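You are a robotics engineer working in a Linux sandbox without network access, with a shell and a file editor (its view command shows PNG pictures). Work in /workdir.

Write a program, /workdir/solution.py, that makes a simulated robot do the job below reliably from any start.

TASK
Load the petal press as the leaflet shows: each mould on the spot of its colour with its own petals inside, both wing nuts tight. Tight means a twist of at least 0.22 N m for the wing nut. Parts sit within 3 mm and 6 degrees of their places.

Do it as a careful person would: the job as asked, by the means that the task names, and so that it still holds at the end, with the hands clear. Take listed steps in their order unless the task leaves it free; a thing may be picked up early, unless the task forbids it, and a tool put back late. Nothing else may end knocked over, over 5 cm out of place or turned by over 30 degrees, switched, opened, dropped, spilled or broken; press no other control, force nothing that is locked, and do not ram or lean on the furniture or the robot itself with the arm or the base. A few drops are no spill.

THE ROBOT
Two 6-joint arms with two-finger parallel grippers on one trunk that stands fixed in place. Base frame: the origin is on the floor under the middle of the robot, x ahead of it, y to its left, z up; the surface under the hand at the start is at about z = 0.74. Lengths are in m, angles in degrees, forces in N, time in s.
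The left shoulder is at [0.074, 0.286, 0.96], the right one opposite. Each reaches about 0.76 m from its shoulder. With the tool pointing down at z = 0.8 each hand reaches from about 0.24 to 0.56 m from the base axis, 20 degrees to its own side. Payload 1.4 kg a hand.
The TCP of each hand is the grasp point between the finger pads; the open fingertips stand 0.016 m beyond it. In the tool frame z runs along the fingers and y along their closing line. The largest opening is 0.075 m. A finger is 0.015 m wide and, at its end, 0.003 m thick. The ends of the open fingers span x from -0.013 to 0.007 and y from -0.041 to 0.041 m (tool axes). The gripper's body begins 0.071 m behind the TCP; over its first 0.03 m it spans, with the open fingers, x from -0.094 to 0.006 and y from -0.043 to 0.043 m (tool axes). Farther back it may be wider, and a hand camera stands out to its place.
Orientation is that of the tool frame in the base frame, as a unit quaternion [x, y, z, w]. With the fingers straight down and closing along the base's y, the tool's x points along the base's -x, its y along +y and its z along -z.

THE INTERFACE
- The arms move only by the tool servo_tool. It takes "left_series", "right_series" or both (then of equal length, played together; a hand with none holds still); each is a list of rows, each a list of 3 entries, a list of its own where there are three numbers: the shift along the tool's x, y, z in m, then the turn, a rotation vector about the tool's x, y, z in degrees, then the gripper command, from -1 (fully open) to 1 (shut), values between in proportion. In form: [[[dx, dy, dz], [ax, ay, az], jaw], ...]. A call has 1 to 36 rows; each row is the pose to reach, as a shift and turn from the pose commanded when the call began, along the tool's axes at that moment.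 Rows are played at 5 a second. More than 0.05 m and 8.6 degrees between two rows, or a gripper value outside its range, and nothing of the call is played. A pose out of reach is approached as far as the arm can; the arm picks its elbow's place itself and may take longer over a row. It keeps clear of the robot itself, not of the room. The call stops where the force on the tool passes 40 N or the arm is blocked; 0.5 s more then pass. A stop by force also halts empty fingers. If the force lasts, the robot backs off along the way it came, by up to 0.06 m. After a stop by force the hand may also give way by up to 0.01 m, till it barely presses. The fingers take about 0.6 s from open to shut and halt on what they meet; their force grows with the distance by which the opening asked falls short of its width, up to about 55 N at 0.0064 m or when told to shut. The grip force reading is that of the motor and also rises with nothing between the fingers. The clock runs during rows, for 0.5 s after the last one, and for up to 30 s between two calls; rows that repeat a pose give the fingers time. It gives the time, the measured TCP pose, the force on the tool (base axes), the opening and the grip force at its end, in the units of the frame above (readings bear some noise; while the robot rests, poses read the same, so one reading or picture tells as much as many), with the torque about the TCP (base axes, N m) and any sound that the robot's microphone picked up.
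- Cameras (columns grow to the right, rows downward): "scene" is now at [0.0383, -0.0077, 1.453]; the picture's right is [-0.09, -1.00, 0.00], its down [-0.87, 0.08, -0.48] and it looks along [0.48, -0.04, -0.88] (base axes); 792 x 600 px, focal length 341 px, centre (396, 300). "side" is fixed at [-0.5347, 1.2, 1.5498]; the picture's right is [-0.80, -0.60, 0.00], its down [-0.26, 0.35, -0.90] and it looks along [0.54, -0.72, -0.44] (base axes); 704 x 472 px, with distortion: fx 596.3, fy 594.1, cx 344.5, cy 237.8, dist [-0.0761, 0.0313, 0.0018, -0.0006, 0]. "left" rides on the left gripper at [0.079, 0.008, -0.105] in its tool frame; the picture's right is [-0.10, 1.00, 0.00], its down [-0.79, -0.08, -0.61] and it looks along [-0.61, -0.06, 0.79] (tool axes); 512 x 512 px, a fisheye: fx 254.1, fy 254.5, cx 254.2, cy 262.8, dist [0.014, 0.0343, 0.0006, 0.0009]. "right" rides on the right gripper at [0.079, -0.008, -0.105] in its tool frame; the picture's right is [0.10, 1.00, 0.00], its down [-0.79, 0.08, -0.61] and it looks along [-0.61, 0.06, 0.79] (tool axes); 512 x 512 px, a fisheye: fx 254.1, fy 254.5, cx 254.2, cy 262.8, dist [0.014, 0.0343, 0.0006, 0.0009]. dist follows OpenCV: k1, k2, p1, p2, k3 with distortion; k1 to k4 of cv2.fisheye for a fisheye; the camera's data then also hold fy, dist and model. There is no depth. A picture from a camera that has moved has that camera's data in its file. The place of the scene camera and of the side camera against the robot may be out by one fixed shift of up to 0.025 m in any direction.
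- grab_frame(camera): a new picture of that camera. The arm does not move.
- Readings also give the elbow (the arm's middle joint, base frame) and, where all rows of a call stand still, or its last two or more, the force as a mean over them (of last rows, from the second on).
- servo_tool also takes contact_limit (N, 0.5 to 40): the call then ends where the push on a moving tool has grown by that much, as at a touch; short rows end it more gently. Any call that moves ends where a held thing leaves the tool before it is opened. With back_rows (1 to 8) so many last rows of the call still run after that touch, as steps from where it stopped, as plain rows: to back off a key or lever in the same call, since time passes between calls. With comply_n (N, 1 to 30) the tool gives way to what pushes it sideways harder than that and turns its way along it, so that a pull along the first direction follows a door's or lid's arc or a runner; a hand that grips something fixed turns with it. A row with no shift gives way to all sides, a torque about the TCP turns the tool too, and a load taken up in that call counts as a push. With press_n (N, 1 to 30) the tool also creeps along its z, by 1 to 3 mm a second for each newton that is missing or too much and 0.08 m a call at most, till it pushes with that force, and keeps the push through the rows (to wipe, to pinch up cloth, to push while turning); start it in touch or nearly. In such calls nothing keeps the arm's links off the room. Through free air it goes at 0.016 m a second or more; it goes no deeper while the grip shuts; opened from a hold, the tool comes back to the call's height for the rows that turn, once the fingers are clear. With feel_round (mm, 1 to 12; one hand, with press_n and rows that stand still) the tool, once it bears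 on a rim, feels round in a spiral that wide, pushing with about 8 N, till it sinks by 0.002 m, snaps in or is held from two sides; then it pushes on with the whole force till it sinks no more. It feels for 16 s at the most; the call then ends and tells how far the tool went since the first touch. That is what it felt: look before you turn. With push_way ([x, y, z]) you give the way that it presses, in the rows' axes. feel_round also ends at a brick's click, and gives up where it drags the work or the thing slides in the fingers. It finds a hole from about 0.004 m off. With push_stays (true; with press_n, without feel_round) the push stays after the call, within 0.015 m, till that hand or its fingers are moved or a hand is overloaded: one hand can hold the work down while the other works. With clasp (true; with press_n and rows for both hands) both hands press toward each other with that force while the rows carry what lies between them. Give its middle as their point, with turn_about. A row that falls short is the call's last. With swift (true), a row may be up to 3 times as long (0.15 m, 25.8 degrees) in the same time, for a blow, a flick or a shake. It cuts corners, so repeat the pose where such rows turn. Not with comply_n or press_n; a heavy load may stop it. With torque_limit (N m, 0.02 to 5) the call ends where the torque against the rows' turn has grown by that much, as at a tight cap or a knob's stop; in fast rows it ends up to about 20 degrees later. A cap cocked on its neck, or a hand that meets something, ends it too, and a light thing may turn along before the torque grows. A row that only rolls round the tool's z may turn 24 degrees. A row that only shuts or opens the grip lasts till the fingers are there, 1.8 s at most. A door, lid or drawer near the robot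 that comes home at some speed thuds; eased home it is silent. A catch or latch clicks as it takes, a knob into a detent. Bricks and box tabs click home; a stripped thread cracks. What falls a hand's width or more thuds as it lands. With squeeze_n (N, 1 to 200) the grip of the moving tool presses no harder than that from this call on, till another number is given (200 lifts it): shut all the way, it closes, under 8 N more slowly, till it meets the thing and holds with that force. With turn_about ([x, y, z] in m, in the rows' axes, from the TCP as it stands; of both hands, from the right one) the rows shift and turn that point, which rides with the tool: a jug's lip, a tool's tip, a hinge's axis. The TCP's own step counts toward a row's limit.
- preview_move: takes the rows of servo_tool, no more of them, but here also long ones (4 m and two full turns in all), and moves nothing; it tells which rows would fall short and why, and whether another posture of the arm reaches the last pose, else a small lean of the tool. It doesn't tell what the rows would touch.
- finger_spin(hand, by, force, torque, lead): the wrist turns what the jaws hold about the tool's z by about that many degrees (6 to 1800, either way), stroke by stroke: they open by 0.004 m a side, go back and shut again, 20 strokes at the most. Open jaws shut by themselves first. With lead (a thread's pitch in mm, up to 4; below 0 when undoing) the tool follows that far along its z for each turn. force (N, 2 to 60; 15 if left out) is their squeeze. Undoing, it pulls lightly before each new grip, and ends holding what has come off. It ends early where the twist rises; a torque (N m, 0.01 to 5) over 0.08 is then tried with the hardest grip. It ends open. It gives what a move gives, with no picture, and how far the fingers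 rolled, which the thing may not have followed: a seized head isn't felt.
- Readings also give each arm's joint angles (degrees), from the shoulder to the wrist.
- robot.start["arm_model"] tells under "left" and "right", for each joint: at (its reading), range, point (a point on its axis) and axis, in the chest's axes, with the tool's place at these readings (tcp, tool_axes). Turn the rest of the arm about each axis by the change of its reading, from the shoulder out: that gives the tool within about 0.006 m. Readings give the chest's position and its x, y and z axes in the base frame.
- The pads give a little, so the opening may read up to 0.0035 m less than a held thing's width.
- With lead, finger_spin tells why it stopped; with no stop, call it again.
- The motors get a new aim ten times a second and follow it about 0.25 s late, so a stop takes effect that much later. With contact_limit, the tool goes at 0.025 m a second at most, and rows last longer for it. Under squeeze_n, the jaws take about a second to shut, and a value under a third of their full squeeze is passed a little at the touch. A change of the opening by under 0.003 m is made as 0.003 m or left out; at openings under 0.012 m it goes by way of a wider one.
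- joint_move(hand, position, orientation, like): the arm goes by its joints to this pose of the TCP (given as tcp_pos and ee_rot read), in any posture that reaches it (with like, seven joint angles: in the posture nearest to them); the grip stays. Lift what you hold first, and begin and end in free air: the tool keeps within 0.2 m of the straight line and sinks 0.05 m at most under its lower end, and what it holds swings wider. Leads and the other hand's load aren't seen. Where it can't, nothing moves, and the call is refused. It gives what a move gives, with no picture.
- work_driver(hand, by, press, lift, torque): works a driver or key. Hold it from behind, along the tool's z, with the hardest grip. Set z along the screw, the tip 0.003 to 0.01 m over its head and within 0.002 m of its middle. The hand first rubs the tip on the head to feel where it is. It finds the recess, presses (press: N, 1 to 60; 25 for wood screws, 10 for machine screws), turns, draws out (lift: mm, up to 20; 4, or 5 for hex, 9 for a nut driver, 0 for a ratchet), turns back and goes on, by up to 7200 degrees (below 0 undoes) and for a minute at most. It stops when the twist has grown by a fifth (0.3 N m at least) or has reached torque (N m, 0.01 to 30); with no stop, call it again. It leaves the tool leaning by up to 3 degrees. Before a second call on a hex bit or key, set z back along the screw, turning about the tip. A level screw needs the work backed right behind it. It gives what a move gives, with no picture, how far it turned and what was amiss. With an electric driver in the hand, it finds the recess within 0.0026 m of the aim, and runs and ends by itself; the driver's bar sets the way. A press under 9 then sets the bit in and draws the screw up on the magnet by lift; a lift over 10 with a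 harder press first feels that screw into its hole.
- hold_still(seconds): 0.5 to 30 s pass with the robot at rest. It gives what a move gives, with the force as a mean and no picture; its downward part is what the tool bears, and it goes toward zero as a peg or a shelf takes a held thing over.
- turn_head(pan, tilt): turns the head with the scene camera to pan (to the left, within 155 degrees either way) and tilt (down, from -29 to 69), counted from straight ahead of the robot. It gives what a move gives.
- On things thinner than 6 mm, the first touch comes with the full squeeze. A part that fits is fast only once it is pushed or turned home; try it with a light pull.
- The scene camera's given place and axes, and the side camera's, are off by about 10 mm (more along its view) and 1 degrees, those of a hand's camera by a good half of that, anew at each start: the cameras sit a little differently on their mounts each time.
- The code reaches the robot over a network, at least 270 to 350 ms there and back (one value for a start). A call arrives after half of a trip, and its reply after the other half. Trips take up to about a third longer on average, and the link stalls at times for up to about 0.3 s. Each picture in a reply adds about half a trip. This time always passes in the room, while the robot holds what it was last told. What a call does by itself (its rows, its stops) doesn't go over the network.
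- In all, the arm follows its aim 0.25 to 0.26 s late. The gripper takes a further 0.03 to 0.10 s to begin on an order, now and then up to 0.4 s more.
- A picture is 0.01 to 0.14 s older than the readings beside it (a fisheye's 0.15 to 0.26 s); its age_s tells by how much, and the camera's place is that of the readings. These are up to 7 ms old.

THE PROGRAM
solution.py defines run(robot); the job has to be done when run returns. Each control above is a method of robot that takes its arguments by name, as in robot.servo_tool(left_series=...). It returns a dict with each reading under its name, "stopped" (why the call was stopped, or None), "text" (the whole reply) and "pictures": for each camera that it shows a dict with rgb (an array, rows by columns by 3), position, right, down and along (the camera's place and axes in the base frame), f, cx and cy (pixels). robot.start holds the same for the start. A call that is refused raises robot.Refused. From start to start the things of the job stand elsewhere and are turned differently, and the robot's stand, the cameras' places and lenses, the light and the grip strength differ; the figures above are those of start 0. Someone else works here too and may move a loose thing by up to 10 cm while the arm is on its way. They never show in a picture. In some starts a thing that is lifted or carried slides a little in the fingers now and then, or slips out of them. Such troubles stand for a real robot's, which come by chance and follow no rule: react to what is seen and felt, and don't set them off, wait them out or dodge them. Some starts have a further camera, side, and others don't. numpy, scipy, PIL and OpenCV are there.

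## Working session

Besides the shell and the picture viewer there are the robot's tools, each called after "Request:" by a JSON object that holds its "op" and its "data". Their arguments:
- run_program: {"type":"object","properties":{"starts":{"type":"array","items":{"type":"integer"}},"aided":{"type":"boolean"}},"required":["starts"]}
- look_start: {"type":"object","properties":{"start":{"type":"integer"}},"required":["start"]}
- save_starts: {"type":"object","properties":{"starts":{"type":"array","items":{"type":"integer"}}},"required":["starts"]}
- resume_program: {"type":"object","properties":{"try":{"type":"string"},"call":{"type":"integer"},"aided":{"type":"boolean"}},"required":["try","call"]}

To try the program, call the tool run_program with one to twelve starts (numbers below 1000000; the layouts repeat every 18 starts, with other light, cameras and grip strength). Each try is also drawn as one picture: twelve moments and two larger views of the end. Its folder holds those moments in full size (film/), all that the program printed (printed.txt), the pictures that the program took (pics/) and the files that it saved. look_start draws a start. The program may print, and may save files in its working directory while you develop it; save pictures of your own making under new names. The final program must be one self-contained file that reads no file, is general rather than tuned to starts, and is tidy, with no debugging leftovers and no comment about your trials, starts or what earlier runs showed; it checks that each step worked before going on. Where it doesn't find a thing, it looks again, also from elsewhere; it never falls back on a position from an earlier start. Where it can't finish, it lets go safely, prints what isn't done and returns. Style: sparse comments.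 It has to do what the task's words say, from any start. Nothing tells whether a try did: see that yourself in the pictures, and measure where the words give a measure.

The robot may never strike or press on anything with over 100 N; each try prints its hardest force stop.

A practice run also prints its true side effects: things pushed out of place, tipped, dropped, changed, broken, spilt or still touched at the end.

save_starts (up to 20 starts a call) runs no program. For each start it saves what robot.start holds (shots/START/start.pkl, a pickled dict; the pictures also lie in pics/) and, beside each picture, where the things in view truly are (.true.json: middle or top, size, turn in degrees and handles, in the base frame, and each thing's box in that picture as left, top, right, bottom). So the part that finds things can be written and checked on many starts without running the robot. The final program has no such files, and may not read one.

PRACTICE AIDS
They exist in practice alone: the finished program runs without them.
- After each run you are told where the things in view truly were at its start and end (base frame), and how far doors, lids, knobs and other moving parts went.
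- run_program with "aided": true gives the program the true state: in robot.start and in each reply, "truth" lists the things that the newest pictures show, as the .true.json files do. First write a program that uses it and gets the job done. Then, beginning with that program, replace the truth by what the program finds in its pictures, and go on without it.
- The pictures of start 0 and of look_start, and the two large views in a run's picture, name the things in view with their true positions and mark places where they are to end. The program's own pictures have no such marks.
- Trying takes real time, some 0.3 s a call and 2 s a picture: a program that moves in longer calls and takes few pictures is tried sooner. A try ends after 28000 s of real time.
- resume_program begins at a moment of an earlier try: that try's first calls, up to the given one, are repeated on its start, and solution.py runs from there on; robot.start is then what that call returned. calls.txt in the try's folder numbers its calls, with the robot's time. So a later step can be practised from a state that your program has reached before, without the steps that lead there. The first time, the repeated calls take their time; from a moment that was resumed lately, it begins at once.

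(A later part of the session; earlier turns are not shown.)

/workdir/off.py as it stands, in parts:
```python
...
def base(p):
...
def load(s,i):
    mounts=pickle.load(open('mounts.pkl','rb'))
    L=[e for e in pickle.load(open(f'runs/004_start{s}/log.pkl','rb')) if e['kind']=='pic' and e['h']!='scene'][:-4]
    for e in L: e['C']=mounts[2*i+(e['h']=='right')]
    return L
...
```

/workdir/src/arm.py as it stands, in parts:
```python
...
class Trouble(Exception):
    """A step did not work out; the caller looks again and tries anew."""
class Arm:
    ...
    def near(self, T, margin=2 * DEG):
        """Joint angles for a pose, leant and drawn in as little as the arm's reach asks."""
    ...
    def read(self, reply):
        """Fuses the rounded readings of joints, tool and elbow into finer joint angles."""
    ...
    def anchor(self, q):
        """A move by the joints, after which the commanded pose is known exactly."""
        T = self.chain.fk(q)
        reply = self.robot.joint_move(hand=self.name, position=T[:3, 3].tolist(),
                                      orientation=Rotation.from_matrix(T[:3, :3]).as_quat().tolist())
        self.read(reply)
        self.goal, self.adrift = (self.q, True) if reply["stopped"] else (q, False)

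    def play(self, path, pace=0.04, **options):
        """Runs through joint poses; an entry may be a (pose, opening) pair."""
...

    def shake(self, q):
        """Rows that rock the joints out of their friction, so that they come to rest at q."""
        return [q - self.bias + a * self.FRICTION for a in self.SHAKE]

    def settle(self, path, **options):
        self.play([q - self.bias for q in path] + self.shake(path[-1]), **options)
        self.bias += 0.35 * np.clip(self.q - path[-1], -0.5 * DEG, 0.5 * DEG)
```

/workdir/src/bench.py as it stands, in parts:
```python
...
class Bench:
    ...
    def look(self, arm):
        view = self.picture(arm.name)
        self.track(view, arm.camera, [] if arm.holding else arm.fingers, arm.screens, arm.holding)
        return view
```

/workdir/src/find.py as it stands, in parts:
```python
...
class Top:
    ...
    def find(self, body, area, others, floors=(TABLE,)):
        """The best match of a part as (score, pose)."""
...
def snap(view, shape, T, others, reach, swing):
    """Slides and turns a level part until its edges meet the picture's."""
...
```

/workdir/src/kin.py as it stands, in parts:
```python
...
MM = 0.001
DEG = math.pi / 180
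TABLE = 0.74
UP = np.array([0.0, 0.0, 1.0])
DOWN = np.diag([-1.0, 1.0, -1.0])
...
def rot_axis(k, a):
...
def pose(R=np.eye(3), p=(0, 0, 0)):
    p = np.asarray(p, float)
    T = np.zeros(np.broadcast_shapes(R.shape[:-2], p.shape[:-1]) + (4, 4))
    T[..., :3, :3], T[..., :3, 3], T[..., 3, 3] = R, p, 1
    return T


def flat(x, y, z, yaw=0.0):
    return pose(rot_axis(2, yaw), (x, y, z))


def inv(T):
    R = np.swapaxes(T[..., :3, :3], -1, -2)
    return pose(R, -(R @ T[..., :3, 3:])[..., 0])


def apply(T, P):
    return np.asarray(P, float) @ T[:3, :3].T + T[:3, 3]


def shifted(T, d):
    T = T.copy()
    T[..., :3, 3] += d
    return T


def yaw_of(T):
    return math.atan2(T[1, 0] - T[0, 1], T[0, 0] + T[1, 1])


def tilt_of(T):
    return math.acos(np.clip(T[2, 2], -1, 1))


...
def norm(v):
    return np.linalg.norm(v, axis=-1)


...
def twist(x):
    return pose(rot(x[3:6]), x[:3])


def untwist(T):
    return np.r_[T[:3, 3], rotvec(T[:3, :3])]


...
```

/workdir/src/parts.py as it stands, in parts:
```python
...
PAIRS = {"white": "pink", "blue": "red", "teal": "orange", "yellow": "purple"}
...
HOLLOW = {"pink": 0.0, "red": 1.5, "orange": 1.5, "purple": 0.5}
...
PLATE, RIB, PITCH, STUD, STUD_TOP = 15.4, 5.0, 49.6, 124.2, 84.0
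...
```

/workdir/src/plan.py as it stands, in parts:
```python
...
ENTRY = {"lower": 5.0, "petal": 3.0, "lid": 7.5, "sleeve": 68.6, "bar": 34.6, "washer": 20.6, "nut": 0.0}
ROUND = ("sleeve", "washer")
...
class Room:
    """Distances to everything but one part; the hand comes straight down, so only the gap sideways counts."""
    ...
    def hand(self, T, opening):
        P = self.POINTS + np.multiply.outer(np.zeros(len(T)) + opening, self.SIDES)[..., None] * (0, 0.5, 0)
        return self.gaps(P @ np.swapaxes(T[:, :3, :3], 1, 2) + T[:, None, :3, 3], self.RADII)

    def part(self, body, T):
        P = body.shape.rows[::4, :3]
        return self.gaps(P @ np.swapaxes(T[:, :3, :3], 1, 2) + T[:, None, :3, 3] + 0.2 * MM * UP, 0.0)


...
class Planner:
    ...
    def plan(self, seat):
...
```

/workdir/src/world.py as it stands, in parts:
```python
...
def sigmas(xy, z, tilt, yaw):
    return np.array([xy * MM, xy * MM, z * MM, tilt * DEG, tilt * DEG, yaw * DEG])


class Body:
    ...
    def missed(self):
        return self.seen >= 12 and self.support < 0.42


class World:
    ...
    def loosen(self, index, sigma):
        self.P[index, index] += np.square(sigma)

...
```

```bash
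cd /workdir && cat > src/job.py <<'E'


# ---------------------------------------------------------------- picking and placing

SEAT = {"lower": 0.0, "petal": 12.5, "lid": 19.5, "sleeve": 0.0, "bar": 34.0, "washer": 48.0, "nut": STUD_TOP - PLATE}
SQUEEZE = {"petal": 6, "lower": 30, "lid": 30}


def raised(T, height):
    return shifted(T, height * UP)


class Job:
    def __init__(self, robot):
        self.robot, self.bench = robot, Bench(robot)
        self.seats = {}

    # ------------------------------------------------------------ moving about

    def park(self, arm):
        if not arm.parked:
            T = arm.pose()
            arm.play(self.upright(arm, T, max(T[2, 3], 0.9)) + [arm.rest])
            arm.parked = True

    def upright(self, arm, T, z):
        n = int(abs(z - T[2, 3]) / 0.025) + 1
        return [arm.near(raised(T, h)) for h in np.linspace(0, z - T[2, 3], n + 1)[1:]]

    def route(self, arm, T):
        """Up, across as low as is safe, and down."""
        for other in self.bench.arms:
            if other is not arm:
                self.park(other)
        if arm.parked:
            high = raised(T, max(0.0, 0.92 - T[2, 3]))
            gate = arm.near(shifted(high, (min(0.0, 0.34 - T[0, 3]), 0, 0)))
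            return [gate, arm.near(high)] + self.upright(arm, high, T[2, 3])
        start, q0, q1 = arm.pose(), arm.q, arm.near(T)
        n = int(max(norm(T[:3, 3] - start[:3, 3]) / 0.035, norm(untwist(inv(start) @ T)[3:]) / 0.13, abs(q1 - q0)[5] / 0.2)) + 1
        line = np.array([pose(arm.pose(q=q0 + s * (q1 - q0))[:3, :3], start[:3, 3] + s * (T - start)[:3, 3])
                         for s in np.linspace(0, 1, 2 * n + 1)])
        room, body = Room(self.bench, arm.holding), arm.holding
        ends = room.hand(line[[0, -1]], arm.opening).min()
        for level in np.arange(min(start[2, 3], T[2, 3]), 0.95, 0.008):
            line[:, 2, 3] = np.maximum(line[:, 2, 3], level)
            low = raised(line[1:-1], -0.02)
            if room.hand(low, arm.opening).min() > min(0.012, ends - 0.008) and (
                    body is None or room.part(body, low @ body.local).min() > 0.012):
                break
        path = self.upright(arm, start, line[0, 2, 3]) * bool(line[0, 2, 3] > start[2, 3] + MM)
        path += [arm.near(P) for P in line[2::2]]
        return path + self.upright(arm, raised(T, line[-1, 2, 3] - T[2, 3]), T[2, 3])

    def ease(self, arm, T, rows, **options):
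        """A slow straight move with the joints rocking, so that they do not trail."""
        start = arm.pose()
        x = untwist(inv(start) @ T)
        path = [arm.near(start @ twist(x * k / rows), 0.0) + 2.3 * (-1) ** (rows - k) * arm.FRICTION for k in range(1, rows)]
        arm.settle(path, arm.near(T, 0.0), **options)

    # ------------------------------------------------------------ one part

    def pick(self, body, move):
        arm, grip, bench = move.arm, move.grip, self.bench
        body.local = body.local @ inv(body.pose()) @ move.start
        T = move.start @ grip.pose
        path = self.route(arm, raised(T, 0.04))
        arm.opening = min(arm.WIDE, grip.width + 0.03)
        arm.settle(path[:-1], path[-1])
        bench.look(arm)
        if body.missed():
            body.known = False
            raise Trouble(body.name + " is not where it was")
        change = untwist(inv(move.start) @ body.pose())
        if norm(change[:3]) > 8 * MM or norm(change[3:]) > 8 * DEG:
            raise Trouble(body.name + " lies differently")
        T = body.pose() @ grip.pose
        spare = np.arange(3, 11) * MM
        gaps = Room(bench, body).hand(np.array([T] * len(spare)), grip.width + 2 * spare)
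        arm.opening = min(arm.WIDE, grip.width + 2 * spare[np.minimum(gaps, spare).argmax()])
        self.ease(arm, T, 6)
        for attempt in range(3):
            bench.look(arm)
            T = body.pose() @ grip.pose
            off = untwist(inv(arm.pose()) @ T)
            note("pick", body.name, "off", off[:3] / MM, off[3:] / DEG, "support", round(body.support, 2))
            if body.missed():
                self.rise(arm, 0.04)
                body.known = False
                raise Trouble(body.name + " is not where it was")
            if attempt == 2 or (abs(off) < sigmas(1.5, 1.0, 2, 2)).all():
                break
            self.ease(arm, T, 1)
        arm.play([(arm.goal, 0.0)], squeeze_n=SQUEEZE.get(body.kind, 200))
        note("width", arm.width / MM, grip.width / MM, arm.reply[arm.name + "_grip_force"])
        if not -5 * MM < arm.width - grip.width < 2.5 * MM:
            arm.play([(arm.goal, min(arm.WIDE, grip.width + 0.01))])
            self.rise(arm, 0.04)
            body.sure = False
            raise Trouble("the grip on %s failed" % body.name)
        off[[1, 3] + [5] * (body.kind not in ("petal", "nut"))] = 0
        body.put(arm.pose() @ twist(off) @ inv(grip.pose), sigmas(0.8, 0.5, 1.5, 0.01 if body.kind in ROUND else 2.5), arm)
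        arm.holding = body
        self.rise(arm, 0.03)

    def rise(self, arm, height):
        T = arm.pose()
        self.ease(arm, raised(T, height), int(height / 0.008) + 2, shake=False)

    def hover(self, arm, body, seat, height):
        return raised(seat(), height * MM) @ inv(body.local)

    def misfit(self, body, seat):
        """How far the worst point of a part is from lying straight over its seat, and its height over it."""
        D = inv(seat()) @ body.pose()
        P = np.zeros((1, 3)) if body.kind in (*ROUND, "nut") else body.shape.corners[body.shape.corners[:, 2] == 0]
        return norm((apply(D, P) - P)[:, :2]).max() / MM, D[2, 3] / MM

    def watch(self, arm, body, seat):
        self.bench.look(arm)
        x = untwist(inv(seat()) @ body.pose())
        note("held", body.name, x[:3] / MM, x[3:] / DEG, "support", round(body.support, 2), "in hand", body.local[:3, 3] / MM)
        if body.missed():
            raise Trouble(body.name + " is not seen in the hand")

    def place(self, body, move):
        arm, bench = move.arm, self.bench
        where = inv(bench.base.pose()) @ move.end

        def seat():
            return bench.base.pose() @ where

        entry = ENTRY[body.kind] * move.final
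        path = self.route(arm, self.hover(arm, body, seat, entry + 10))
        arm.settle(path[:-1], path[-1])
        bench.world.loosen(body.at, sigmas(0.3, 0.2, 1, 0.01 if body.kind in ROUND else 1))
        self.watch(arm, body, seat)
        for attempt in range(4 * move.final):
            self.ease(arm, self.hover(arm, body, seat, entry + 3), 1)
            self.watch(arm, body, seat)
            if self.misfit(body, seat)[0] < 0.8:
                break
        if body.kind == "nut" and move.final:
            return self.start_nut(arm, body, seat)
        if entry > 12:
            self.ease(arm, self.hover(arm, body, seat, entry - 7), 8, free=False)
            note("entered", self.misfit(body, seat), entry - 7)
            self.wiggle(arm, body, seat, entry - 7)
        self.ease(arm, self.hover(arm, body, seat, -2), 8, free=False)
        note("down", self.misfit(body, seat))
        if move.final:
            self.wiggle(arm, body, seat, -1)
            self.watch(arm, body, seat)
        self.release(arm, body, bench.base if move.final else None, seat)
        self.rise(arm, 0.03)
        bench.look(arm)
        x = untwist(inv(seat()) @ body.pose())
        note("RESULT", body.name, move.final, x[:3] / MM, x[3:] / DEG, "support", round(body.support, 2))
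        if body.missed():
            body.known = False
            raise Trouble(body.name + " is not where it was put")

    def wiggle(self, arm, body, seat, height):
        for radius in (2 * MM, 4 * MM):
            if self.misfit(body, seat)[1] < height + 3:
                return
            T = self.hover(arm, body, seat, height - 2)
            turns = np.arange(24) * 0.55
            path = [arm.near(shifted(T, radius * np.array([math.cos(a), math.sin(a), 0])), 0.0) + 2.3 * (-1) ** k * arm.FRICTION
                    for k, a in enumerate(turns)]
            arm.settle(path, arm.near(T, 0.0), free=False)
            note("wiggled", radius, self.misfit(body, seat))
            self.watch(arm, body, seat)

    def release(self, arm, body, parent, seat):
        T = body.pose()
        spare = np.array([1.8, 3, 4.5, 6]) * MM
        gaps = Room(self.bench, body).hand(np.array([arm.pose()] * len(spare)), arm.width + 2 * spare)
        arm.holding = None
        arm.play([(arm.q - arm.bias, arm.width + 2 * spare[np.minimum(gaps, spare).argmax()])] * 3)
        level = flat(T[0, 3], T[1, 3], seat()[2, 3], yaw_of(T))
        yaw = 0.01 if body.kind in ROUND else 0.08 / body.shape.radius
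        body.put(level, sigmas(1.5, 1.5, 2, yaw) if parent else sigmas(2, 0.05, 0.05, yaw), parent)

    def seat_of(self, body):
        bench, y = self.bench, 0.0
        if body.kind == "bar":
            x = 0.0
        elif body.kind in (*ROUND, "nut"):
            x = STUD * self.seats[body]
        else:
            x = PITCH * (list(PAIRS.values() if body.kind == "petal" else PAIRS).index(body.paint) - 1.5)
            y = HOLLOW.get(body.paint, 0.0)
        return bench.base.pose() @ flat(x * MM, y * MM, (PLATE + SEAT[body.kind]) * MM)

    def mount(self, body):
        for attempt in range(6):
            try:
                if not body.known:
                    self.survey()
                if not body.known:
                    continue
                move = Planner(self.bench, body).plan(self.seat_of(body))
                note("PLAN", body.name, move.arm.name, round(move.grip.lean / DEG), move.grip.width, round(move.cost, 1), move.final, show(move.start), show(move.end))
                if move.cost == np.inf:
                    return False
                self.pick(body, move)
                self.place(body, move)
                if move.final:
                    return True
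            except Trouble as trouble:
                print(trouble)
                self.recover()
        return False

    def recover(self):
        for arm in self.bench.arms:
            if arm.holding:
                arm.holding.known, arm.holding = False, None
                arm.play([(arm.goal, arm.WIDE)])
            if arm.adrift:
                arm.anchor(arm.near(raised(arm.pose(), 0.05)))

    def survey(self):
        for arm in self.bench.arms:
            self.park(arm)
        self.bench.survey()

    def prepare(self):
        bench = self.bench
        for arm in bench.arms:
            arm.anchor(arm.rest)
            arm.parked = True
        self.robot.turn_head(pan=0, tilt=58)
        self.survey()
        for arm in bench.arms[::-1]:
            side, (x, y, _) = arm.chain.side, bench.base.pose()[:3, 3]
            for dy, z, yaw, opening in ((0.15, 0.92, 0.0, 0.075), (0.25, 0.88, 0.9, 0.0), (0.12, 0.87, -1.3, 0.04)):
                T = pose(rot_axis(2, yaw * side) @ DOWN, (x - 0.07, y + dy * side + 0.04, z))
                path = self.route(arm, T)
                arm.opening = opening
                arm.settle(path[:-1], path[-1])
                bench.look(arm)

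    def work(self):
        bench = self.bench
        self.prepare()
        for group in stages(bench):
            if len(group) == 2:
                order = sorted(group, key=lambda b: (inv(bench.base.pose()) @ b.pose())[0, 3])
                self.seats.update(zip(order, (-1, 1)))
            for body in group:
                self.mount(body)
        self.survey()


def stages(bench):
    return bench.lowers, bench.petals, bench.lids, bench.sleeves, [bench.bar], bench.washers


def run(robot):
    Job(robot).work()
E
python - <<'E'
s=open('/workdir/src/arm.py').read()
a=s.index('    def shake')
s=s[:a]+'''    def settle(self, path, end, free=True, shake=True, **options):
        """Ends a move by rocking the joints out of their friction, so that they come to rest where they should."""
        rocking = [end + a * self.FRICTION for a in (self.SHAKE if shake else [0])]
        self.play([q - self.bias for q in path + rocking], **options)
        if free and shake:
            note("rest", np.degrees(self.q - end), (self.pose() - self.pose(q=end))[:3, 3] / MM)
            self.bias += 0.35 * np.clip(self.q - end, -0.5 * DEG, 0.5 * DEG)
'''
open('/workdir/src/arm.py','w').write(s)
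E
cat > src/devhead.py <<'E'
import os
os.environ['OPENBLAS_NUM_THREADS']='1'
E
cat > src/snap.py <<'E'

import pickle, time, traceback
np.set_printoptions(precision=1,suppress=True,linewidth=200)
def show(T): return '(%.1f %.1f %.1f y%.1f t%.1f)'%(T[0,3]/MM,T[1,3]/MM,(T[2,3]-TABLE*(T[2,3]>.5))/MM,yaw_of(T)/DEG,tilt_of(T)/DEG)
def snapshot(B):
    N=B.world.nodes
    def enc(v): return ('node',N.index(v)) if isinstance(v,(Body,Arm)) else v
    skip=('world','shape','robot','chain','fingers','screens','at')
    return dict(P=B.world.P,nodes=[{k:enc(v) for k,v in n.__dict__.items() if k not in skip and not(k=='reply' and v.get('pictures'))} for n in N])
def restore(B,S,maps):
    N=B.world.nodes;B.world.P=S['P'].copy();B.__dict__.update(maps)
    for n,d in zip(N,S['nodes']):
        for k,v in d.items(): setattr(n,k,N[v[1]] if isinstance(v,tuple) and v and isinstance(v[0],str) and v[0]=='node' else v.copy() if isinstance(v,np.ndarray) else v)
def readlog(f):
    L=[]
    with open(f,'rb') as h:
        while True:
            try: L.append(pickle.load(h))
            except Exception: return L
E
cat > src/devtail.py <<'E'

cv2.setNumThreads(0)
class Logged:
    def __init__(s,r): s.r=r;s.start=r.start;s.Refused=r.Refused;s.n=0;s.t=0;s.f=open('log.pkl','wb');s.txt=open('notes.txt','w');s.bench=None;s.maps=False;s.put(dict(call='start',reply=dict(r.start)))
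    def put(s,e): pickle.dump(dict(e,n=s.n),s.f);s.f.flush()
    def __getattr__(s,name):
        def call(**k):
            B=s.bench;st=pickle.dumps(snapshot(B))
            if not s.maps and hasattr(B,'mapped'): s.maps=True;s.put(dict(call='maps',maps={a:getattr(B,a) for a in('table','from_edge','from_tall','wall','mapped')}))
            try: r=getattr(s.r,name)(**k)
            except s.Refused as e: note('REFUSED',name,e);raise
            s.n+=1;s.t=r.get('t',s.t);e=dict(r)
            e['pictures']={c:dict(p,rgb=cv2.imencode('.png',p['rgb'],[cv2.IMWRITE_PNG_COMPRESSION,1])[1]) for c,p in (r.get('pictures') or {}).items()}
            s.put(dict(call=name,args=k,reply=e,state=st))
            extra=[l for l in r['text'].split('\n') if not l.startswith(('t:','left_','right_','chest','head pan','left joints allow','right joints allow'))]
            if extra and name!='grab_frame': note('TEXT',name,extra)
            return r
        return call
LOG=None
def note(*a): print('%d t%.0f'%(LOG.n,LOG.t),*[round(float(x),2) if isinstance(x,(float,np.floating)) else np.array(x) if isinstance(x,tuple) else x for x in a],file=LOG.txt,flush=True)
def record(*a): pass
import builtins
def print(*a,**k):
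    if 'file' in k: builtins.print(*a,**k)
    else: note('PRINT',*a)
def run(robot):
    global LOG
    LOG=Logged(robot);t0=time.time();job=Job(LOG);LOG.bench=job.bench
    try: main(job)
    except Exception: note(traceback.format_exc());builtins.print(traceback.format_exc()[-600:])
    builtins.print('real',round(time.time()-t0),'cpu',round(time.process_time()),'calls',LOG.n)
def main(job): job.work()
E
cat > build.sh <<'E'
#!/bin/bash
cd /workdir/src
M="kin.py cam.py shape.py view.py parts.py world.py find.py arm.py bench.py plan.py job.py"
cat devhead.py $M snap.py devtail.py "$@" > ../solution.py
python -c "import ast;ast.parse(open('/workdir/solution.py').read())"
E
chmod +x build.sh; ./build.sh
```

```text
(no output)
```

Request:
{"op": "run_program", "data": {"starts": [9,0], "aided": true}}

```text
start 9: the program ran to its end; ended at 884 s after 328 calls; force stops 0; side effects: none; picture: runs/007_start9/film.png
truly, at the start (base frame, m): petal press base middle [0.404, 0.013, 0.782], turned -89.0 degrees; white lower mould middle [0.388, 0.298, 0.753], turned 87.0 degrees; cosmos petal stack middle [0.405, -0.274, 0.759], turned -90.0 degrees; white mould lid middle [0.29, 0.187, 0.747], turned 117.0 degrees; blue lower mould middle [0.398, 0.224, 0.753], turned 116.0 degrees; rose petal stack middle [0.407, -0.378, 0.759], turned -90.0 degrees; blue mould lid middle [0.296, 0.444, 0.747], turned 143.0 degrees; teal lower mould middle [0.41, 0.455, 0.753], turned -33.0 degrees; poppy petal stack middle [0.407, -0.222, 0.759], turned -90.0 degrees; teal mould lid middle [0.291, 0.267, 0.747], turned -80.0 degrees; yellow lower mould middle [0.472, 0.361, 0.753], turned 162.0 degrees; lily petal stack middle [0.406, -0.326, 0.759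], turned -90.0 degrees; yellow mould lid middle [0.266, 0.346, 0.747], turned -94.0 degrees; clamp bar middle [0.271, -0.019, 0.747], turned -93.0 degrees; stop sleeve middle [0.347, -0.314, 0.757], turned -96.0 degrees; thick washer middle [0.291, -0.308, 0.743], turned -59.0 degrees
truly, at the end (base frame, m): petal press base middle [0.404, 0.013, 0.782], turned -89.0 degrees; white lower mould middle [0.403, 0.087, 0.769], turned -90.0 degrees; cosmos petal stack middle [0.405, -0.274, 0.759], turned -90.0 degrees; white mould lid middle [0.403, 0.087, 0.779], turned -90.0 degrees; blue lower mould middle [0.403, 0.038, 0.769], turned -89.0 degrees; rose petal stack middle [0.407, -0.378, 0.759], turned -90.0 degrees; blue mould lid middle [0.408, 0.036, 0.785], turned -89.0 degrees; teal lower mould middle [0.405, -0.013, 0.769], turned -90.0 degrees; poppy petal stack middle [0.407, -0.222, 0.759], turned -90.0 degrees; teal mould lid middle [0.405, -0.013, 0.779], turned -90.0 degrees; yellow lower mould middle [0.404, -0.061, 0.769], turned -89.0 degrees; lily petal stack middle [0.406, -0.326, 0.759], turned -90.0 degrees; yellow mould lid middle [0.41, -0.066, 0.784], turned -89.0 degrees; clamp bar middle [0.404, 0.013, 0.802], turned -89.0 degrees; stop sleeve middle [0.405, -0.111, 0.773], turned 158.0 degrees; thick washer middle [0.291, -0.308, 0.743], turned -59.0 degrees
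real 1654 cpu 60 calls 328

start 0: the program ran to its end; ended at 790 s after 288 calls; force stops 0; side effects: none; picture: runs/007_start0/film.png
truly, at the start (base frame, m): petal press base middle [0.415, -0.099, 0.782], turned -89.0 degrees; white lower mould middle [0.468, 0.199, 0.753], turned -45.0 degrees; cosmos petal stack middle [0.421, -0.358, 0.759], turned -82.0 degrees; white mould lid middle [0.557, 0.192, 0.747], turned -143.0 degrees; blue lower mould middle [0.431, 0.101, 0.753], turned 27.0 degrees; rose petal stack middle [0.438, -0.46, 0.759], turned -82.0 degrees; blue mould lid middle [0.388, 0.358, 0.747], turned -47.0 degrees; teal lower mould middle [0.494, 0.293, 0.753], turned 92.0 degrees; poppy petal stack middle [0.415, -0.306, 0.759], turned -82.0 degrees; teal mould lid middle [0.373, 0.212, 0.747], turned -62.0 degrees; yellow lower mould middle [0.338, 0.122, 0.753], turned -98.0 degrees; lily petal stack middle [0.429, -0.409, 0.759], turned -82.0 degrees; yellow mould lid middle [0.313, 0.347, 0.747], turned -3.0 degrees; clamp bar middle [0.333, -0.123, 0.747], turned -90.0 degrees; stop sleeve middle [0.279, -0.285, 0.757], turned 20.0 degrees; thick washer middle [0.326, -0.309, 0.743], turned -65.0 degrees
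truly, at the end (base frame, m): petal press base middle [0.415, -0.099, 0.782], turned -89.0 degrees; white lower mould middle [0.413, -0.026, 0.769], turned -89.0 degrees; cosmos petal stack middle [0.421, -0.358, 0.759], turned -82.0 degrees; white mould lid middle [0.423, -0.036, 0.779], turned -93.0 degrees; blue lower mould middle [0.415, -0.074, 0.769], turned -90.0 degrees; rose petal stack middle [0.438, -0.46, 0.759], turned -82.0 degrees; blue mould lid middle [0.426, -0.082, 0.779], turned -90.0 degrees; teal lower mould middle [0.416, -0.124, 0.769], turned -89.0 degrees; poppy petal stack middle [0.415, -0.306, 0.759], turned -82.0 degrees; teal mould lid middle [0.428, -0.13, 0.779], turned -90.0 degrees; yellow lower mould middle [0.416, -0.174, 0.769], turned -88.0 degrees; lily petal stack middle [0.429, -0.409, 0.759], turned -82.0 degrees; yellow mould lid middle [0.419, -0.177, 0.785], turned -87.0 degrees; clamp bar middle [0.415, -0.1, 0.801], turned -89.0 degrees; stop sleeve middle [0.422, 0.037, 0.773], turned -33.0 degrees; thick washer middle [0.326, -0.309, 0.743], turned -65.0 degrees
real 1735 cpu 61 calls 288
```

```bash
cd /workdir; grep -v "seek" runs/007_start9/notes.txt | cut -c1-190 | head -130
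```

```text
4 t6 track head camera 0.97 missed: []
5 t15 rest [ 0.   0.   0.1 -0.   0.   0.1] [-0.6 -0.1 -0.8]
6 t15 track right camera 0.91 missed: []
7 t21 rest [-0.2 -0.1  0.3 -0.1 -0.  -0.2] [-1.1 -1.1 -0.4]
8 t21 track right camera 0.87 missed: []
9 t28 rest [-0.   0.1  0.1  0.  -0.  -0. ] [-0.5 -0.4 -0.6]
10 t28 track right camera 0.85 missed: []
12 t40 rest [ 0.1 -0.1  0.3 -0.1  0.1 -0. ] [-1.1  0.4 -0.5]
13 t40 track left camera 0.95 missed: []
14 t46 rest [-0.   0.2 -0.2 -0.2  0.   0.1] [ 1.3  0.  -0.4]
15 t46 track left camera 0.92 missed: []
16 t53 rest [ 0.2  0.2 -0.2 -0.  -0.1  0.1] [ 1.6  0.7 -0.1]
17 t53 track left camera 0.91 missed: []
17 t53 PLAN white lower mould left 0 0.05 0.7 True (391.4 299.2 -0.0 y87.5 t0.0) (408.4 87.4 15.4 y-89.3 t0.0)
18 t62 rest [-0.1  0.1 -0.   0.2  0.1  0. ] [-0.6 -1.  -0.1]
19 t62 track left camera 0.93 missed: []
20 t68 rest [ 0.  -0.1  0.4  0.1  0.  -0.1] [-2.3 -0.4 -0.2]
21 t68 track left camera 0.91 missed: []
21 t68 pick white lower mould off [-0.6 -2.3 -0.6] [ 0.3 -0.1  0.1] support 0.87
22 t72 rest [-0.   0.1 -0.1 -0.   0.   0.1] [ 0.4 -0.1 -0.1]
23 t72 track left camera 0.91 missed: []
23 t72 pick white lower mould off [ 0.2  0.5 -0. ] [-0.1 -0.  -0. ] support 0.84
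24 t74 width 53.6 54.0 29.6
27 t87 rest [-0.2  0.5 -0.1  0.  -0.   0. ] [-1.4 -0.3 -3. ]
28 t87 track left camera 0.87 missed: []
28 t87 held white lower mould [-1.9 -0.5  9.8] [-0.2  0.5  0.2] support 0.88 in hand [-0.8 -0.1 23. ]
29 t91 rest [ 0.1 -0.2  0.2 -0.  -0.1  0. ] [0.  1.1 0.7]
30 t91 track left camera 0.86 missed: []
30 t91 held white lower mould [-0.9 -0.   8.9] [0.3 0.1 0.1] support 0.86 in hand [-0.8 -0.1 23. ]
31 t95 rest [ 0.1  0.2  0.  -0.1  0.1 -0.1] [ 0.1  0.8 -1.3]
32 t95 track left camera 0.86 missed: []
32 t95 held white lower mould [-0.2 -1.   6.1] [-0.2  0.   0.1] support 0.85 in hand [-0.8 -0.1 23. ]
33 t99 rest [-0.2 -0.1  0.2  0.1 -0.   0. ] [-1.5 -0.7  0.3]
34 t99 track left camera 0.86 missed: []
34 t99 held white lower mould [ 0.1 -0.8  8.5] [-0.   0.  -0.2] support 0.86 in hand [-0.8 -0.1 23. ]
35 t103 rest [ 0.  -0.2  0.1 -0.1 -0.1 -0.2] [0.5 0.1 1.3]
36 t103 track left camera 0.86 missed: []
36 t103 held white lower mould [0.4 0.1 9.4] [ 0.2 -0.1  0.2] support 0.84 in hand [-0.8 -0.1 23. ]
37 t108 down [0.9 0.9]
38 t108 track left camera 0.84 missed: []
38 t108 held white lower mould [0.6 0.3 1.1] [ 0.1 -0.   0. ] support 0.82 in hand [-0.8 -0.1 23. ]
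41 t112 track left camera 0.86 missed: []
41 t112 RESULT white lower mould True [ 0.6  0.2 -0.2] [ 0.2  0.  -0.1] support 0.94
41 t112 PLAN blue lower mould left 8 0.04 4.7 False (400.6 225.4 0.0 y116.6 t0.0) (340.0 320.0 0.0 y90.0 t0.0)
42 t121 rest [-0.1  0.1 -0.1  0.1  0.  -0. ] [-0.2 -0.4 -0. ]
43 t121 track left camera 0.84 missed: []
44 t126 rest [ 0.1 -0.1  0.   0.2 -0.1 -0.1] [-0.3  0.8  0.7]
45 t126 track left camera 0.84 missed: []
45 t126 pick blue lower mould off [ 0.  -0.5  0.6] [ 0.  -0.   0.1] support 0.91
46 t129 width 43.5 44.0 29.7
48 t135 rest [-0.2 -0.2  0.2 -0.2 -0.2  0.1] [-0.  -0.3  0.3]
49 t135 track left camera 0.88 missed: []
49 t135 held blue lower mould [-2.1  0.1  9.9] [-0.1  0.1 -0.4] support 0.72 in hand [ 3.6 -0.1 24.1]
50 t141 down [2.3 0.5]
53 t144 track left camera 0.92 missed: []
53 t144 RESULT blue lower mould False [-0.3 -2.   0. ] [-0. -0.  0.] support 0.91
53 t144 PLAN blue lower mould left 0 0.05 0.8 True (341.6 319.8 -0.1 y90.1 t0.0) (407.5 38.6 15.4 y-89.3 t0.1)
54 t152 rest [ 0.2 -0.  -0.1 -0.   0.3  0.2] [0.8 0.3 0.6]
55 t152 track left camera 0.96 missed: []
56 t156 rest [ 0.   0.1  0.  -0.3 -0.2 -0. ] [ 0.2  0.7 -0.9]
57 t156 track left camera 0.91 missed: []
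57 t156 pick blue lower mould off [ 1.7  0.6 -1.4] [0.  0.2 0.3] support 0.94
58 t160 rest [ 0.1 -0.1 -0.2 -0.1 -0.  -0.1] [2.2 1.2 1. ]
59 t160 track left camera 0.93 missed: []
59 t160 pick blue lower mould off [1.1 1.8 0.9] [-0.3  0.1  0.2] support 0.94
60 t164 rest [-0.1 -0.  -0.1  0.1  0.1 -0.1] [ 0.3 -0.4  0.3]
61 t164 track left camera 0.91 missed: []
61 t164 pick blue lower mould off [-0.5  0.6  0.4] [-0.  -0.1 -0. ] support 0.93
62 t167 width 53.6 54.0 28.8
65 t180 rest [-0.1 -0.3  0.1  0.1 -0.   0.1] [-0.2 -0.2  1.7]
66 t180 track left camera 0.83 missed: []
66 t180 held blue lower mould [ 0.2 -0.3 16.4] [ 0.6 -0.2 -0.2] support 0.48 in hand [-1.5 -0.2 23.4]
67 t184 rest [-0.2  0.2  0.   0.1 -0.  -0.2] [-1.9 -0.1 -1.5]
68 t184 track left camera 0.85 missed: []
68 t184 held blue lower mould [-1.2 -1.3  6.5] [-0.1  0.4  0.3] support 0.6 in hand [-1.5 -0.2 23.4]
69 t187 rest [ 0.1  0.4  0.2 -0.1  0.1 -0. ] [-1.3  1.3 -3.4]
70 t187 track left camera 0.87 missed: []
70 t187 held blue lower mould [-0.7 -1.5  4.8] [-0.3  0.2  0.1] support 0.61 in hand [-1.5 -0.1 23.4]
71 t191 rest [ 0.   0.1 -0.2  0.2  0.1 -0. ] [-0.2  0.1 -0.4]
72 t191 track left camera 0.81 missed: []
72 t191 held blue lower mould [-0.5 -0.5  7.5] [-0.2  0.2  0. ] support 0.44 in hand [-1.4 -0.1 23.4]
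73 t197 down [4.2 4.4]
74 t205 wiggled 0.0 [4.8 4.3]
75 t205 track left camera 0.86 missed: []
75 t205 held blue lower mould [3.5 4.2 4.8] [ 1.  -0.8 -0.2] support 0.52 in hand [-1.4 -0.1 23.4]
76 t213 wiggled 0.0 [7.7 4.8]
77 t213 track left camera 0.86 missed: []
77 t213 held blue lower mould [4.  5.6 4.8] [ 1.3 -0.8 -0.1] support 0.57 in hand [-1.4 -0.  23.4]
78 t213 track left camera 0.87 missed: []
78 t213 held blue lower mould [4.  5.6 4.7] [ 1.3 -0.8 -0. ] support 0.56 in hand [-1.4 -0.  23.4]
81 t219 track left camera 0.88 missed: []
81 t219 RESULT blue lower mould True [3.9 4.7 3.6] [ 1.9 -5.  -0.9] support 0.63
81 t219 PLAN teal lower mould left 0 0.05 0.7 True (412.3 457.5 -0.0 y-32.6 t0.0) (408.2 -11.0 15.4 y-89.4 t0.1)
82 t225 rest [-0.2 -0.3  0.2 -0.1 -0.2 -0.1] [ 0.  -0.9  1. ]
83 t225 track left camera 0.96 missed: [('white lower mould', 34, 0.4)]
84 t230 rest [-0.1 -0.1 -0.1 -0.3 -0.1 -0.1] [2.1 0.5 1. ]
85 t230 track left camera 0.89 missed: []
85 t230 pick teal lower mould off [ 1.7 -1.5  0.2] [0.3 0.4 0.1] support 0.88
86 t234 rest [ 0.1  0.1 -0.   0.1  0.1  0.2] [-0.1  0.1 -0.3]
87 t234 track left camera 0.9 missed: []
87 t234 pick teal lower mould off [ 0.5  0.4 -0.4] [-0.2  0.1 -0.3] support 0.91
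88 t237 width 53.6 54.0 30.0
90 t246 rest [-0.   0.2 -0.  -0.1 -0.  -0.1] [-0.3  0.3 -1.9]
91 t246 track left camera 0.86 missed: []
91 t246 held teal lower mould [-3.3  1.7 12.3] [0.5 0.6 0.6] support 0.67 in hand [-0.2 -0.2 22.8]
92 t250 rest [ 0.1  0.4 -0.1 -0.1  0.   0.2] [ 0.2  0.7 -3. ]
93 t250 track left camera 0.86 missed: []
93 t250 held teal lower mould [ 0.3 -0.8  4.7] [-0.1  0.3 -0.1] support 0.71 in hand [-0.2 -0.1 22.7]
94 t254 rest [ 0.2  0.3  0.   0.2  0.1 -0. ] [-0.4  1.9 -2. ]
95 t254 track left camera 0.87 missed: []
95 t254 held teal lower mould [-1.5 -0.3  6.2] [-0.2  0.3  0.2] support 0.71 in hand [-0.1 -0.1 22.7]
96 t258 rest [-0.  -0.3  0.2 -0.1  0.1  0.1] [-0.3 -0.5  1.4]
97 t258 track left camera 0.87 missed: []
97 t258 held teal lower mould [-0.7  0.2  9.3] [-0.1 -0.2  0. ] support 0.7 in hand [-0.2 -0.1 22.7]
98 t263 down [1.5 1.4]
99 t263 track left camera 0.87 missed: []
99 t263 held teal lower mould [0.3 0.8 1.4] [ 0.3 -0.   0.3] support 0.73 in hand [-0.2 -0.1 22.7]
102 t267 track left camera 0.9 missed: []
102 t267 RESULT teal lower mould True [0.2 0.6 0.1] [ 0.   0.2 -0.1] support 0.92
102 t267 PLAN yellow lower mould left 8 0.04 4.7 True (474.7 362.2 -0.0 y162.4 t0.0) (408.4 -60.7 15.5 y-89.4 t0.2)
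103 t274 rest [-0.  -0.3 -0.2  0.1 -0.  -0. ] [1.8 0.1 3.1]
104 t274 track left camera 0.9 missed: [('white lower mould', 13, 0.0)]
105 t279 rest [ 0.  -0.2 -0.1  0.   0.   0.1] [1.1 0.1 1.6]
106 t279 track left camera 0.93 missed: []
106 t279 pick yellow lower mould off [-0.1 -1.6  1.7] [ 0.3 -0.1 -0.2] support 0.9
107 t283 rest [-0.   0.1 -0.1 -0.  -0.2  0.1] [ 0.3  0.3 -0.1]
108 t283 track left camera 0.9 missed: []
108 t283 pick yellow lower mould off [-1.6  0.7 -0.4] [-0.1 -0.2  0.1] support 0.86
109 t286 rest [ 0.1  0.1 -0.2  0.3 -0.   0.2] [-0.2  0.7  0.3]
110 t286 track left camera 0.91 missed: []
```

```bash
cd /workdir && grep -E "width|PRINT|RESULT|down|wiggled|entered|TEXT" runs/007_start9/notes.txt | cut -c1-150 | tail -n +16; echo;  grep -E "held|RESULT|down|wiggled|entered|TEXT" runs/007_start0/notes.txt | cut -c1-130 | sed 's/ in hand.*//' | sed -n '/white lid/,$p' | head -90
```

```text
113 t299 TEXT servo_tool ['the left forearm leant on something, up to 4 N']
119 t312 down [0.8 0.8]
123 t316 RESULT yellow lower mould True [ 0.2 -0.8  0.7] [-0.9 -0.1  0. ] support 0.95
128 t331 width 53.2 54.0 28.2
141 t363 down [ 0.7 -2.2]
145 t367 RESULT white lid True [ 0.4 -0.4 -2.7] [-0.3 -0.4 -0.3] support 0.95
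152 t386 width 53.2 54.0 28.9
165 t421 down [2.1 8. ]
166 t429 wiggled 0.0 [3.  7.5]
168 t438 wiggled 0.0 [2.  7.3]
173 t443 RESULT blue lid True [2.6 2.1 0.3] [-6.9 -0.7  2. ] support 0.65
178 t457 width 53.2 54.0 29.1
190 t486 down [ 1.2 -1.4]
194 t490 RESULT teal lid True [-0.2  0.6 -2.8] [-0.3  0.5 -0.2] support 0.91
203 t512 width 53.2 54.0 28.9
215 t543 down [3.4 7.3]
216 t551 wiggled 0.0 [5.7 7.8]
218 t560 wiggled 0.0 [4.8 7.2]
223 t565 RESULT yellow lid True [5.5 3.3 0.5] [-7.5 -1.1  3. ] support 0.71
229 t588 width 16.6 18.0 60.0
239 t615 entered [ 0.6 60.9] 61.6
240 t619 down [ 0.5 -1.3]
244 t624 RESULT sleeve 1 True [-0.1  0.2 -0.5] [ 0.2 -1.2  0. ] support 0.7
246 t637 TEXT servo_tool ["left hand out of reach, approached as far as the arm can: row 26 (row 26: the arm would meet the robot's body; short by 0.0
252 t648 width 16.9 18.0 60.2
264 t678 entered [ 5.5 66.6] 61.6
265 t686 wiggled 0.0 [ 5.1 66.5]
267 t694 wiggled 0.0 [ 5.6 67.1]
269 t700 down [ 6.5 64.3]
270 t708 wiggled 0.0 [ 7.2 64.1]
272 t716 wiggled 0.0 [ 7.  66.2]
277 t722 RESULT sleeve 2 True [ 4.2 -6.1  0. ] [-0.1 -0.2  0.3] support 0.13
277 t722 PRINT sleeve 2 is not where it was put
282 t738 PRINT sleeve 2 is not where it was
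287 t756 PRINT sleeve 2 is not where it was
290 t771 TEXT servo_tool ['the left forearm leant on something, up to 4 N']
291 t771 PRINT sleeve 2 is not where it was
294 t786 TEXT servo_tool ['the left forearm leant on something, up to 5 N']
295 t786 PRINT sleeve 2 is not where it was
298 t801 TEXT servo_tool ['the left forearm leant on something, up to 4 N']
299 t801 PRINT sleeve 2 is not where it was
305 t823 width 31.2 32.0 60.3
317 t850 entered [ 1.3 28.6] 27.6
318 t855 down [0.8 4.1]
319 t863 wiggled 0.0 [0.5 3.4]
321 t872 wiggled 0.0 [1.6 4.8]
326 t876 RESULT clamp bar True [ 0.8 -0.3  2.6] [-1.6  0.7  0.1] support 0.79

119 t315 held white lid [-0.4  0.2 14.5] [ 0.4  0.7 -0.1] support 0.5
121 t319 held white lid [-0.9  0.8  8.8] [0.2 0.1 0.2] support 0.52
123 t323 held white lid [ 0.5 -0.6 10.8] [-0.1  0.1 -0.3] support 0.53
125 t327 held white lid [ 1.  -0.1 11.1] [ 0.1 -0.1 -0. ] support 0.55
127 t331 held white lid [-0.8  0.7 10.2] [0.  0.4 0.3] support 0.54
128 t336 down [6.9 8.6]
129 t344 wiggled 0.0 [9.4 7.5]
130 t344 held white lid [7.7 6.2 8.3] [ 1.3 -1.8  0.2] support 0.44
131 t353 wiggled 0.0 [10.2  8. ]
132 t353 held white lid [7.9 6.2 7.9] [ 1.3 -1.7 -0.2] support 0.41
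147 t394 held blue lid [-1.  -1.1 17.3] [-0.   0.2 -0. ] support 0.64
149 t397 held blue lid [-0.6  0.6 11.1] [0.3 0.1 0.1] support 0.74
151 t401 held blue lid [-0.2  0.2 12.9] [ 0.2 -0.   0.1] support 0.74
152 t407 down [6.8 9.2]
153 t415 wiggled 0.0 [5.4 8. ]
154 t415 held blue lid [4.2 3.5 8.5] [ 1.1 -0.8 -0.1] support 0.42
155 t423 wiggled 0.0 [6.8 7.4]
156 t423 held blue lid [5.9 2.1 6.8] [ 0.9 -1.4  0.1] support 0.39
171 t464 held teal lid [ 0.2 -0.1 18.2] [ 0.2 -1.3  0.1] support 0.73
173 t468 held teal lid [-0.2 -0.2 10.5] [0.3 0.5 0.2] support 0.6
174 t473 down [6.7 6.9]
175 t481 wiggled 0.0 [6.3 6.2]
176 t481 held teal lid [4.8 4.5 7.5] [ 0.5 -1.3  0.1] support 0.79
177 t490 wiggled 0.0 [7.4 8.1]
178 t490 held teal lid [5.7 4.1 7.7] [ 0.9 -1.1 -0.2] support 0.51
179 t490 held teal lid [5.6 4.1 7.7] [ 0.9 -0.9 -0.3] support 0.58
182 t495 RESULT teal lid True [7.3 5.5 0.7] [-7.8 -1.3  2.8] support 0.68
191 t521 held yellow lid [-0.8  3.1  9.1] [0.8 0.3 0.1] support 0.95
192 t526 down [1.5 0.1]
195 t530 RESULT yellow lid False [1.8 0.7 0. ] [ 0.   0.  -0.1] support 0.99
207 t566 held yellow lid [-1.4  2.2 19. ] [-0.3  3.   0.7] support 0.67
209 t570 held yellow lid [-0.6 -0.4 11.9] [ 0.1  0.1 -0. ] support 0.76
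210 t576 down [4.1 9.3]
211 t584 wiggled 0.0 [4.9 9.3]
212 t584 held yellow lid [5.4 0.9 9.5] [ 0.5 -1.3 -0.2] support 0.85
213 t592 wiggled 0.0 [5.5 9.5]
214 t592 held yellow lid [4.4 1.5 9.2] [ 0.6 -1.3  0. ] support 0.8
215 t592 held yellow lid [4.2 1.5 9. ] [ 0.6 -1.2 -0. ] support 0.83
218 t598 RESULT yellow lid True [2.1 2.1 0.3] [-5.2 -0.1 -2.8] support 0.71
226 t619 held sleeve 1 [ 0.5 -0.2 79.5] [-0.3 -0.2  0.1] support 0.97
228 t623 held sleeve 1 [ 0.7 -0.9 71.3] [-0.2 -0.4  0. ] support 0.94
230 t627 held sleeve 1 [-0.1  1.2 72.1] [ 0.3 -0.1  0.2] support 0.98
232 t631 held sleeve 1 [-0.8  0.1 71.2] [-0.1 -0.1 -0.3] support 0.97
233 t636 entered [ 1.1 60.6] 61.6
234 t641 down [ 0.6 -0.9]
235 t641 held sleeve 1 [ 0.5 -0.2 -1.2] [-0.  -0.1  0. ] support 0.69
238 t645 RESULT sleeve 1 True [ 0.2 -0.1 -0.4] [-0.1 -0.6  0. ] support 0.61
246 t666 held sleeve 2 [ 0.6 -0.9 78.1] [-0.2 -0.5  0.1] support 0.9
248 t670 held sleeve 2 [ 0.3 -2.5 68.1] [-0.9 -0.  -0. ] support 0.81
250 t674 held sleeve 2 [ 0.6  0.5 71.6] [ 0.1 -0.1 -0.3] support 0.92
251 t679 entered [ 3.4 67.1] 61.6
252 t687 wiggled 0.0 [ 5.2 66.4]
253 t687 held sleeve 2 [-0.1  5.5 66.9] [ 1.5  0.3 -0. ] support 0.92
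254 t696 wiggled 0.0 [ 4.4 67.4]
255 t696 held sleeve 2 [-1.   4.1 67.1] [ 1.2  0.2 -0. ] support 0.9
256 t701 down [ 5.8 64.1]
257 t709 wiggled 0.0 [ 7.9 63.8]
258 t709 held sleeve 2 [-2.8  7.1 65.4] [3.  3.2 0.1] support 0.97
259 t717 wiggled 0.0 [11.5 65.5]
260 t717 held sleeve 2 [-5.  10.4 65.8] [3.5 3.6 0.3] support 0.94
261 t717 held sleeve 2 [-5.1 10.5 65.9] [3.5 3.6 0.3] support 0.92
264 t722 RESULT sleeve 2 True [-5.3 13.4  0.1] [-1.7 -0.4  0.2] support 0.76
274 t748 held clamp bar [ 1.3  0.9 40.2] [ 0.2 -0.1  0.3] support 0.8
276 t752 held clamp bar [ 0.5  0.3 35.5] [ 0.1 -0.1 -0. ] support 0.83
277 t757 entered [ 1.5 25.8] 27.6
278 t762 down [1.5 3.9]
279 t769 wiggled 0.0 [1.2 3.1]
280 t769 held clamp bar [-0.9 -1.5  4.1] [-0.7  0.7 -0. ] support 0.79
281 t778 wiggled 0.0 [2.1 2.8]
282 t778 held clamp bar [-0.9 -1.4  3.1] [-0.3  0.4  0.2] support 0.54
283 t778 held clamp bar [-1.  -1.4  3.2] [-0.2  0.3  0.1] support 0.61
286 t783 RESULT clamp bar True [-0.5 -1.2  1.7] [ 0.4  0.9 -0. ] support 0.86
```

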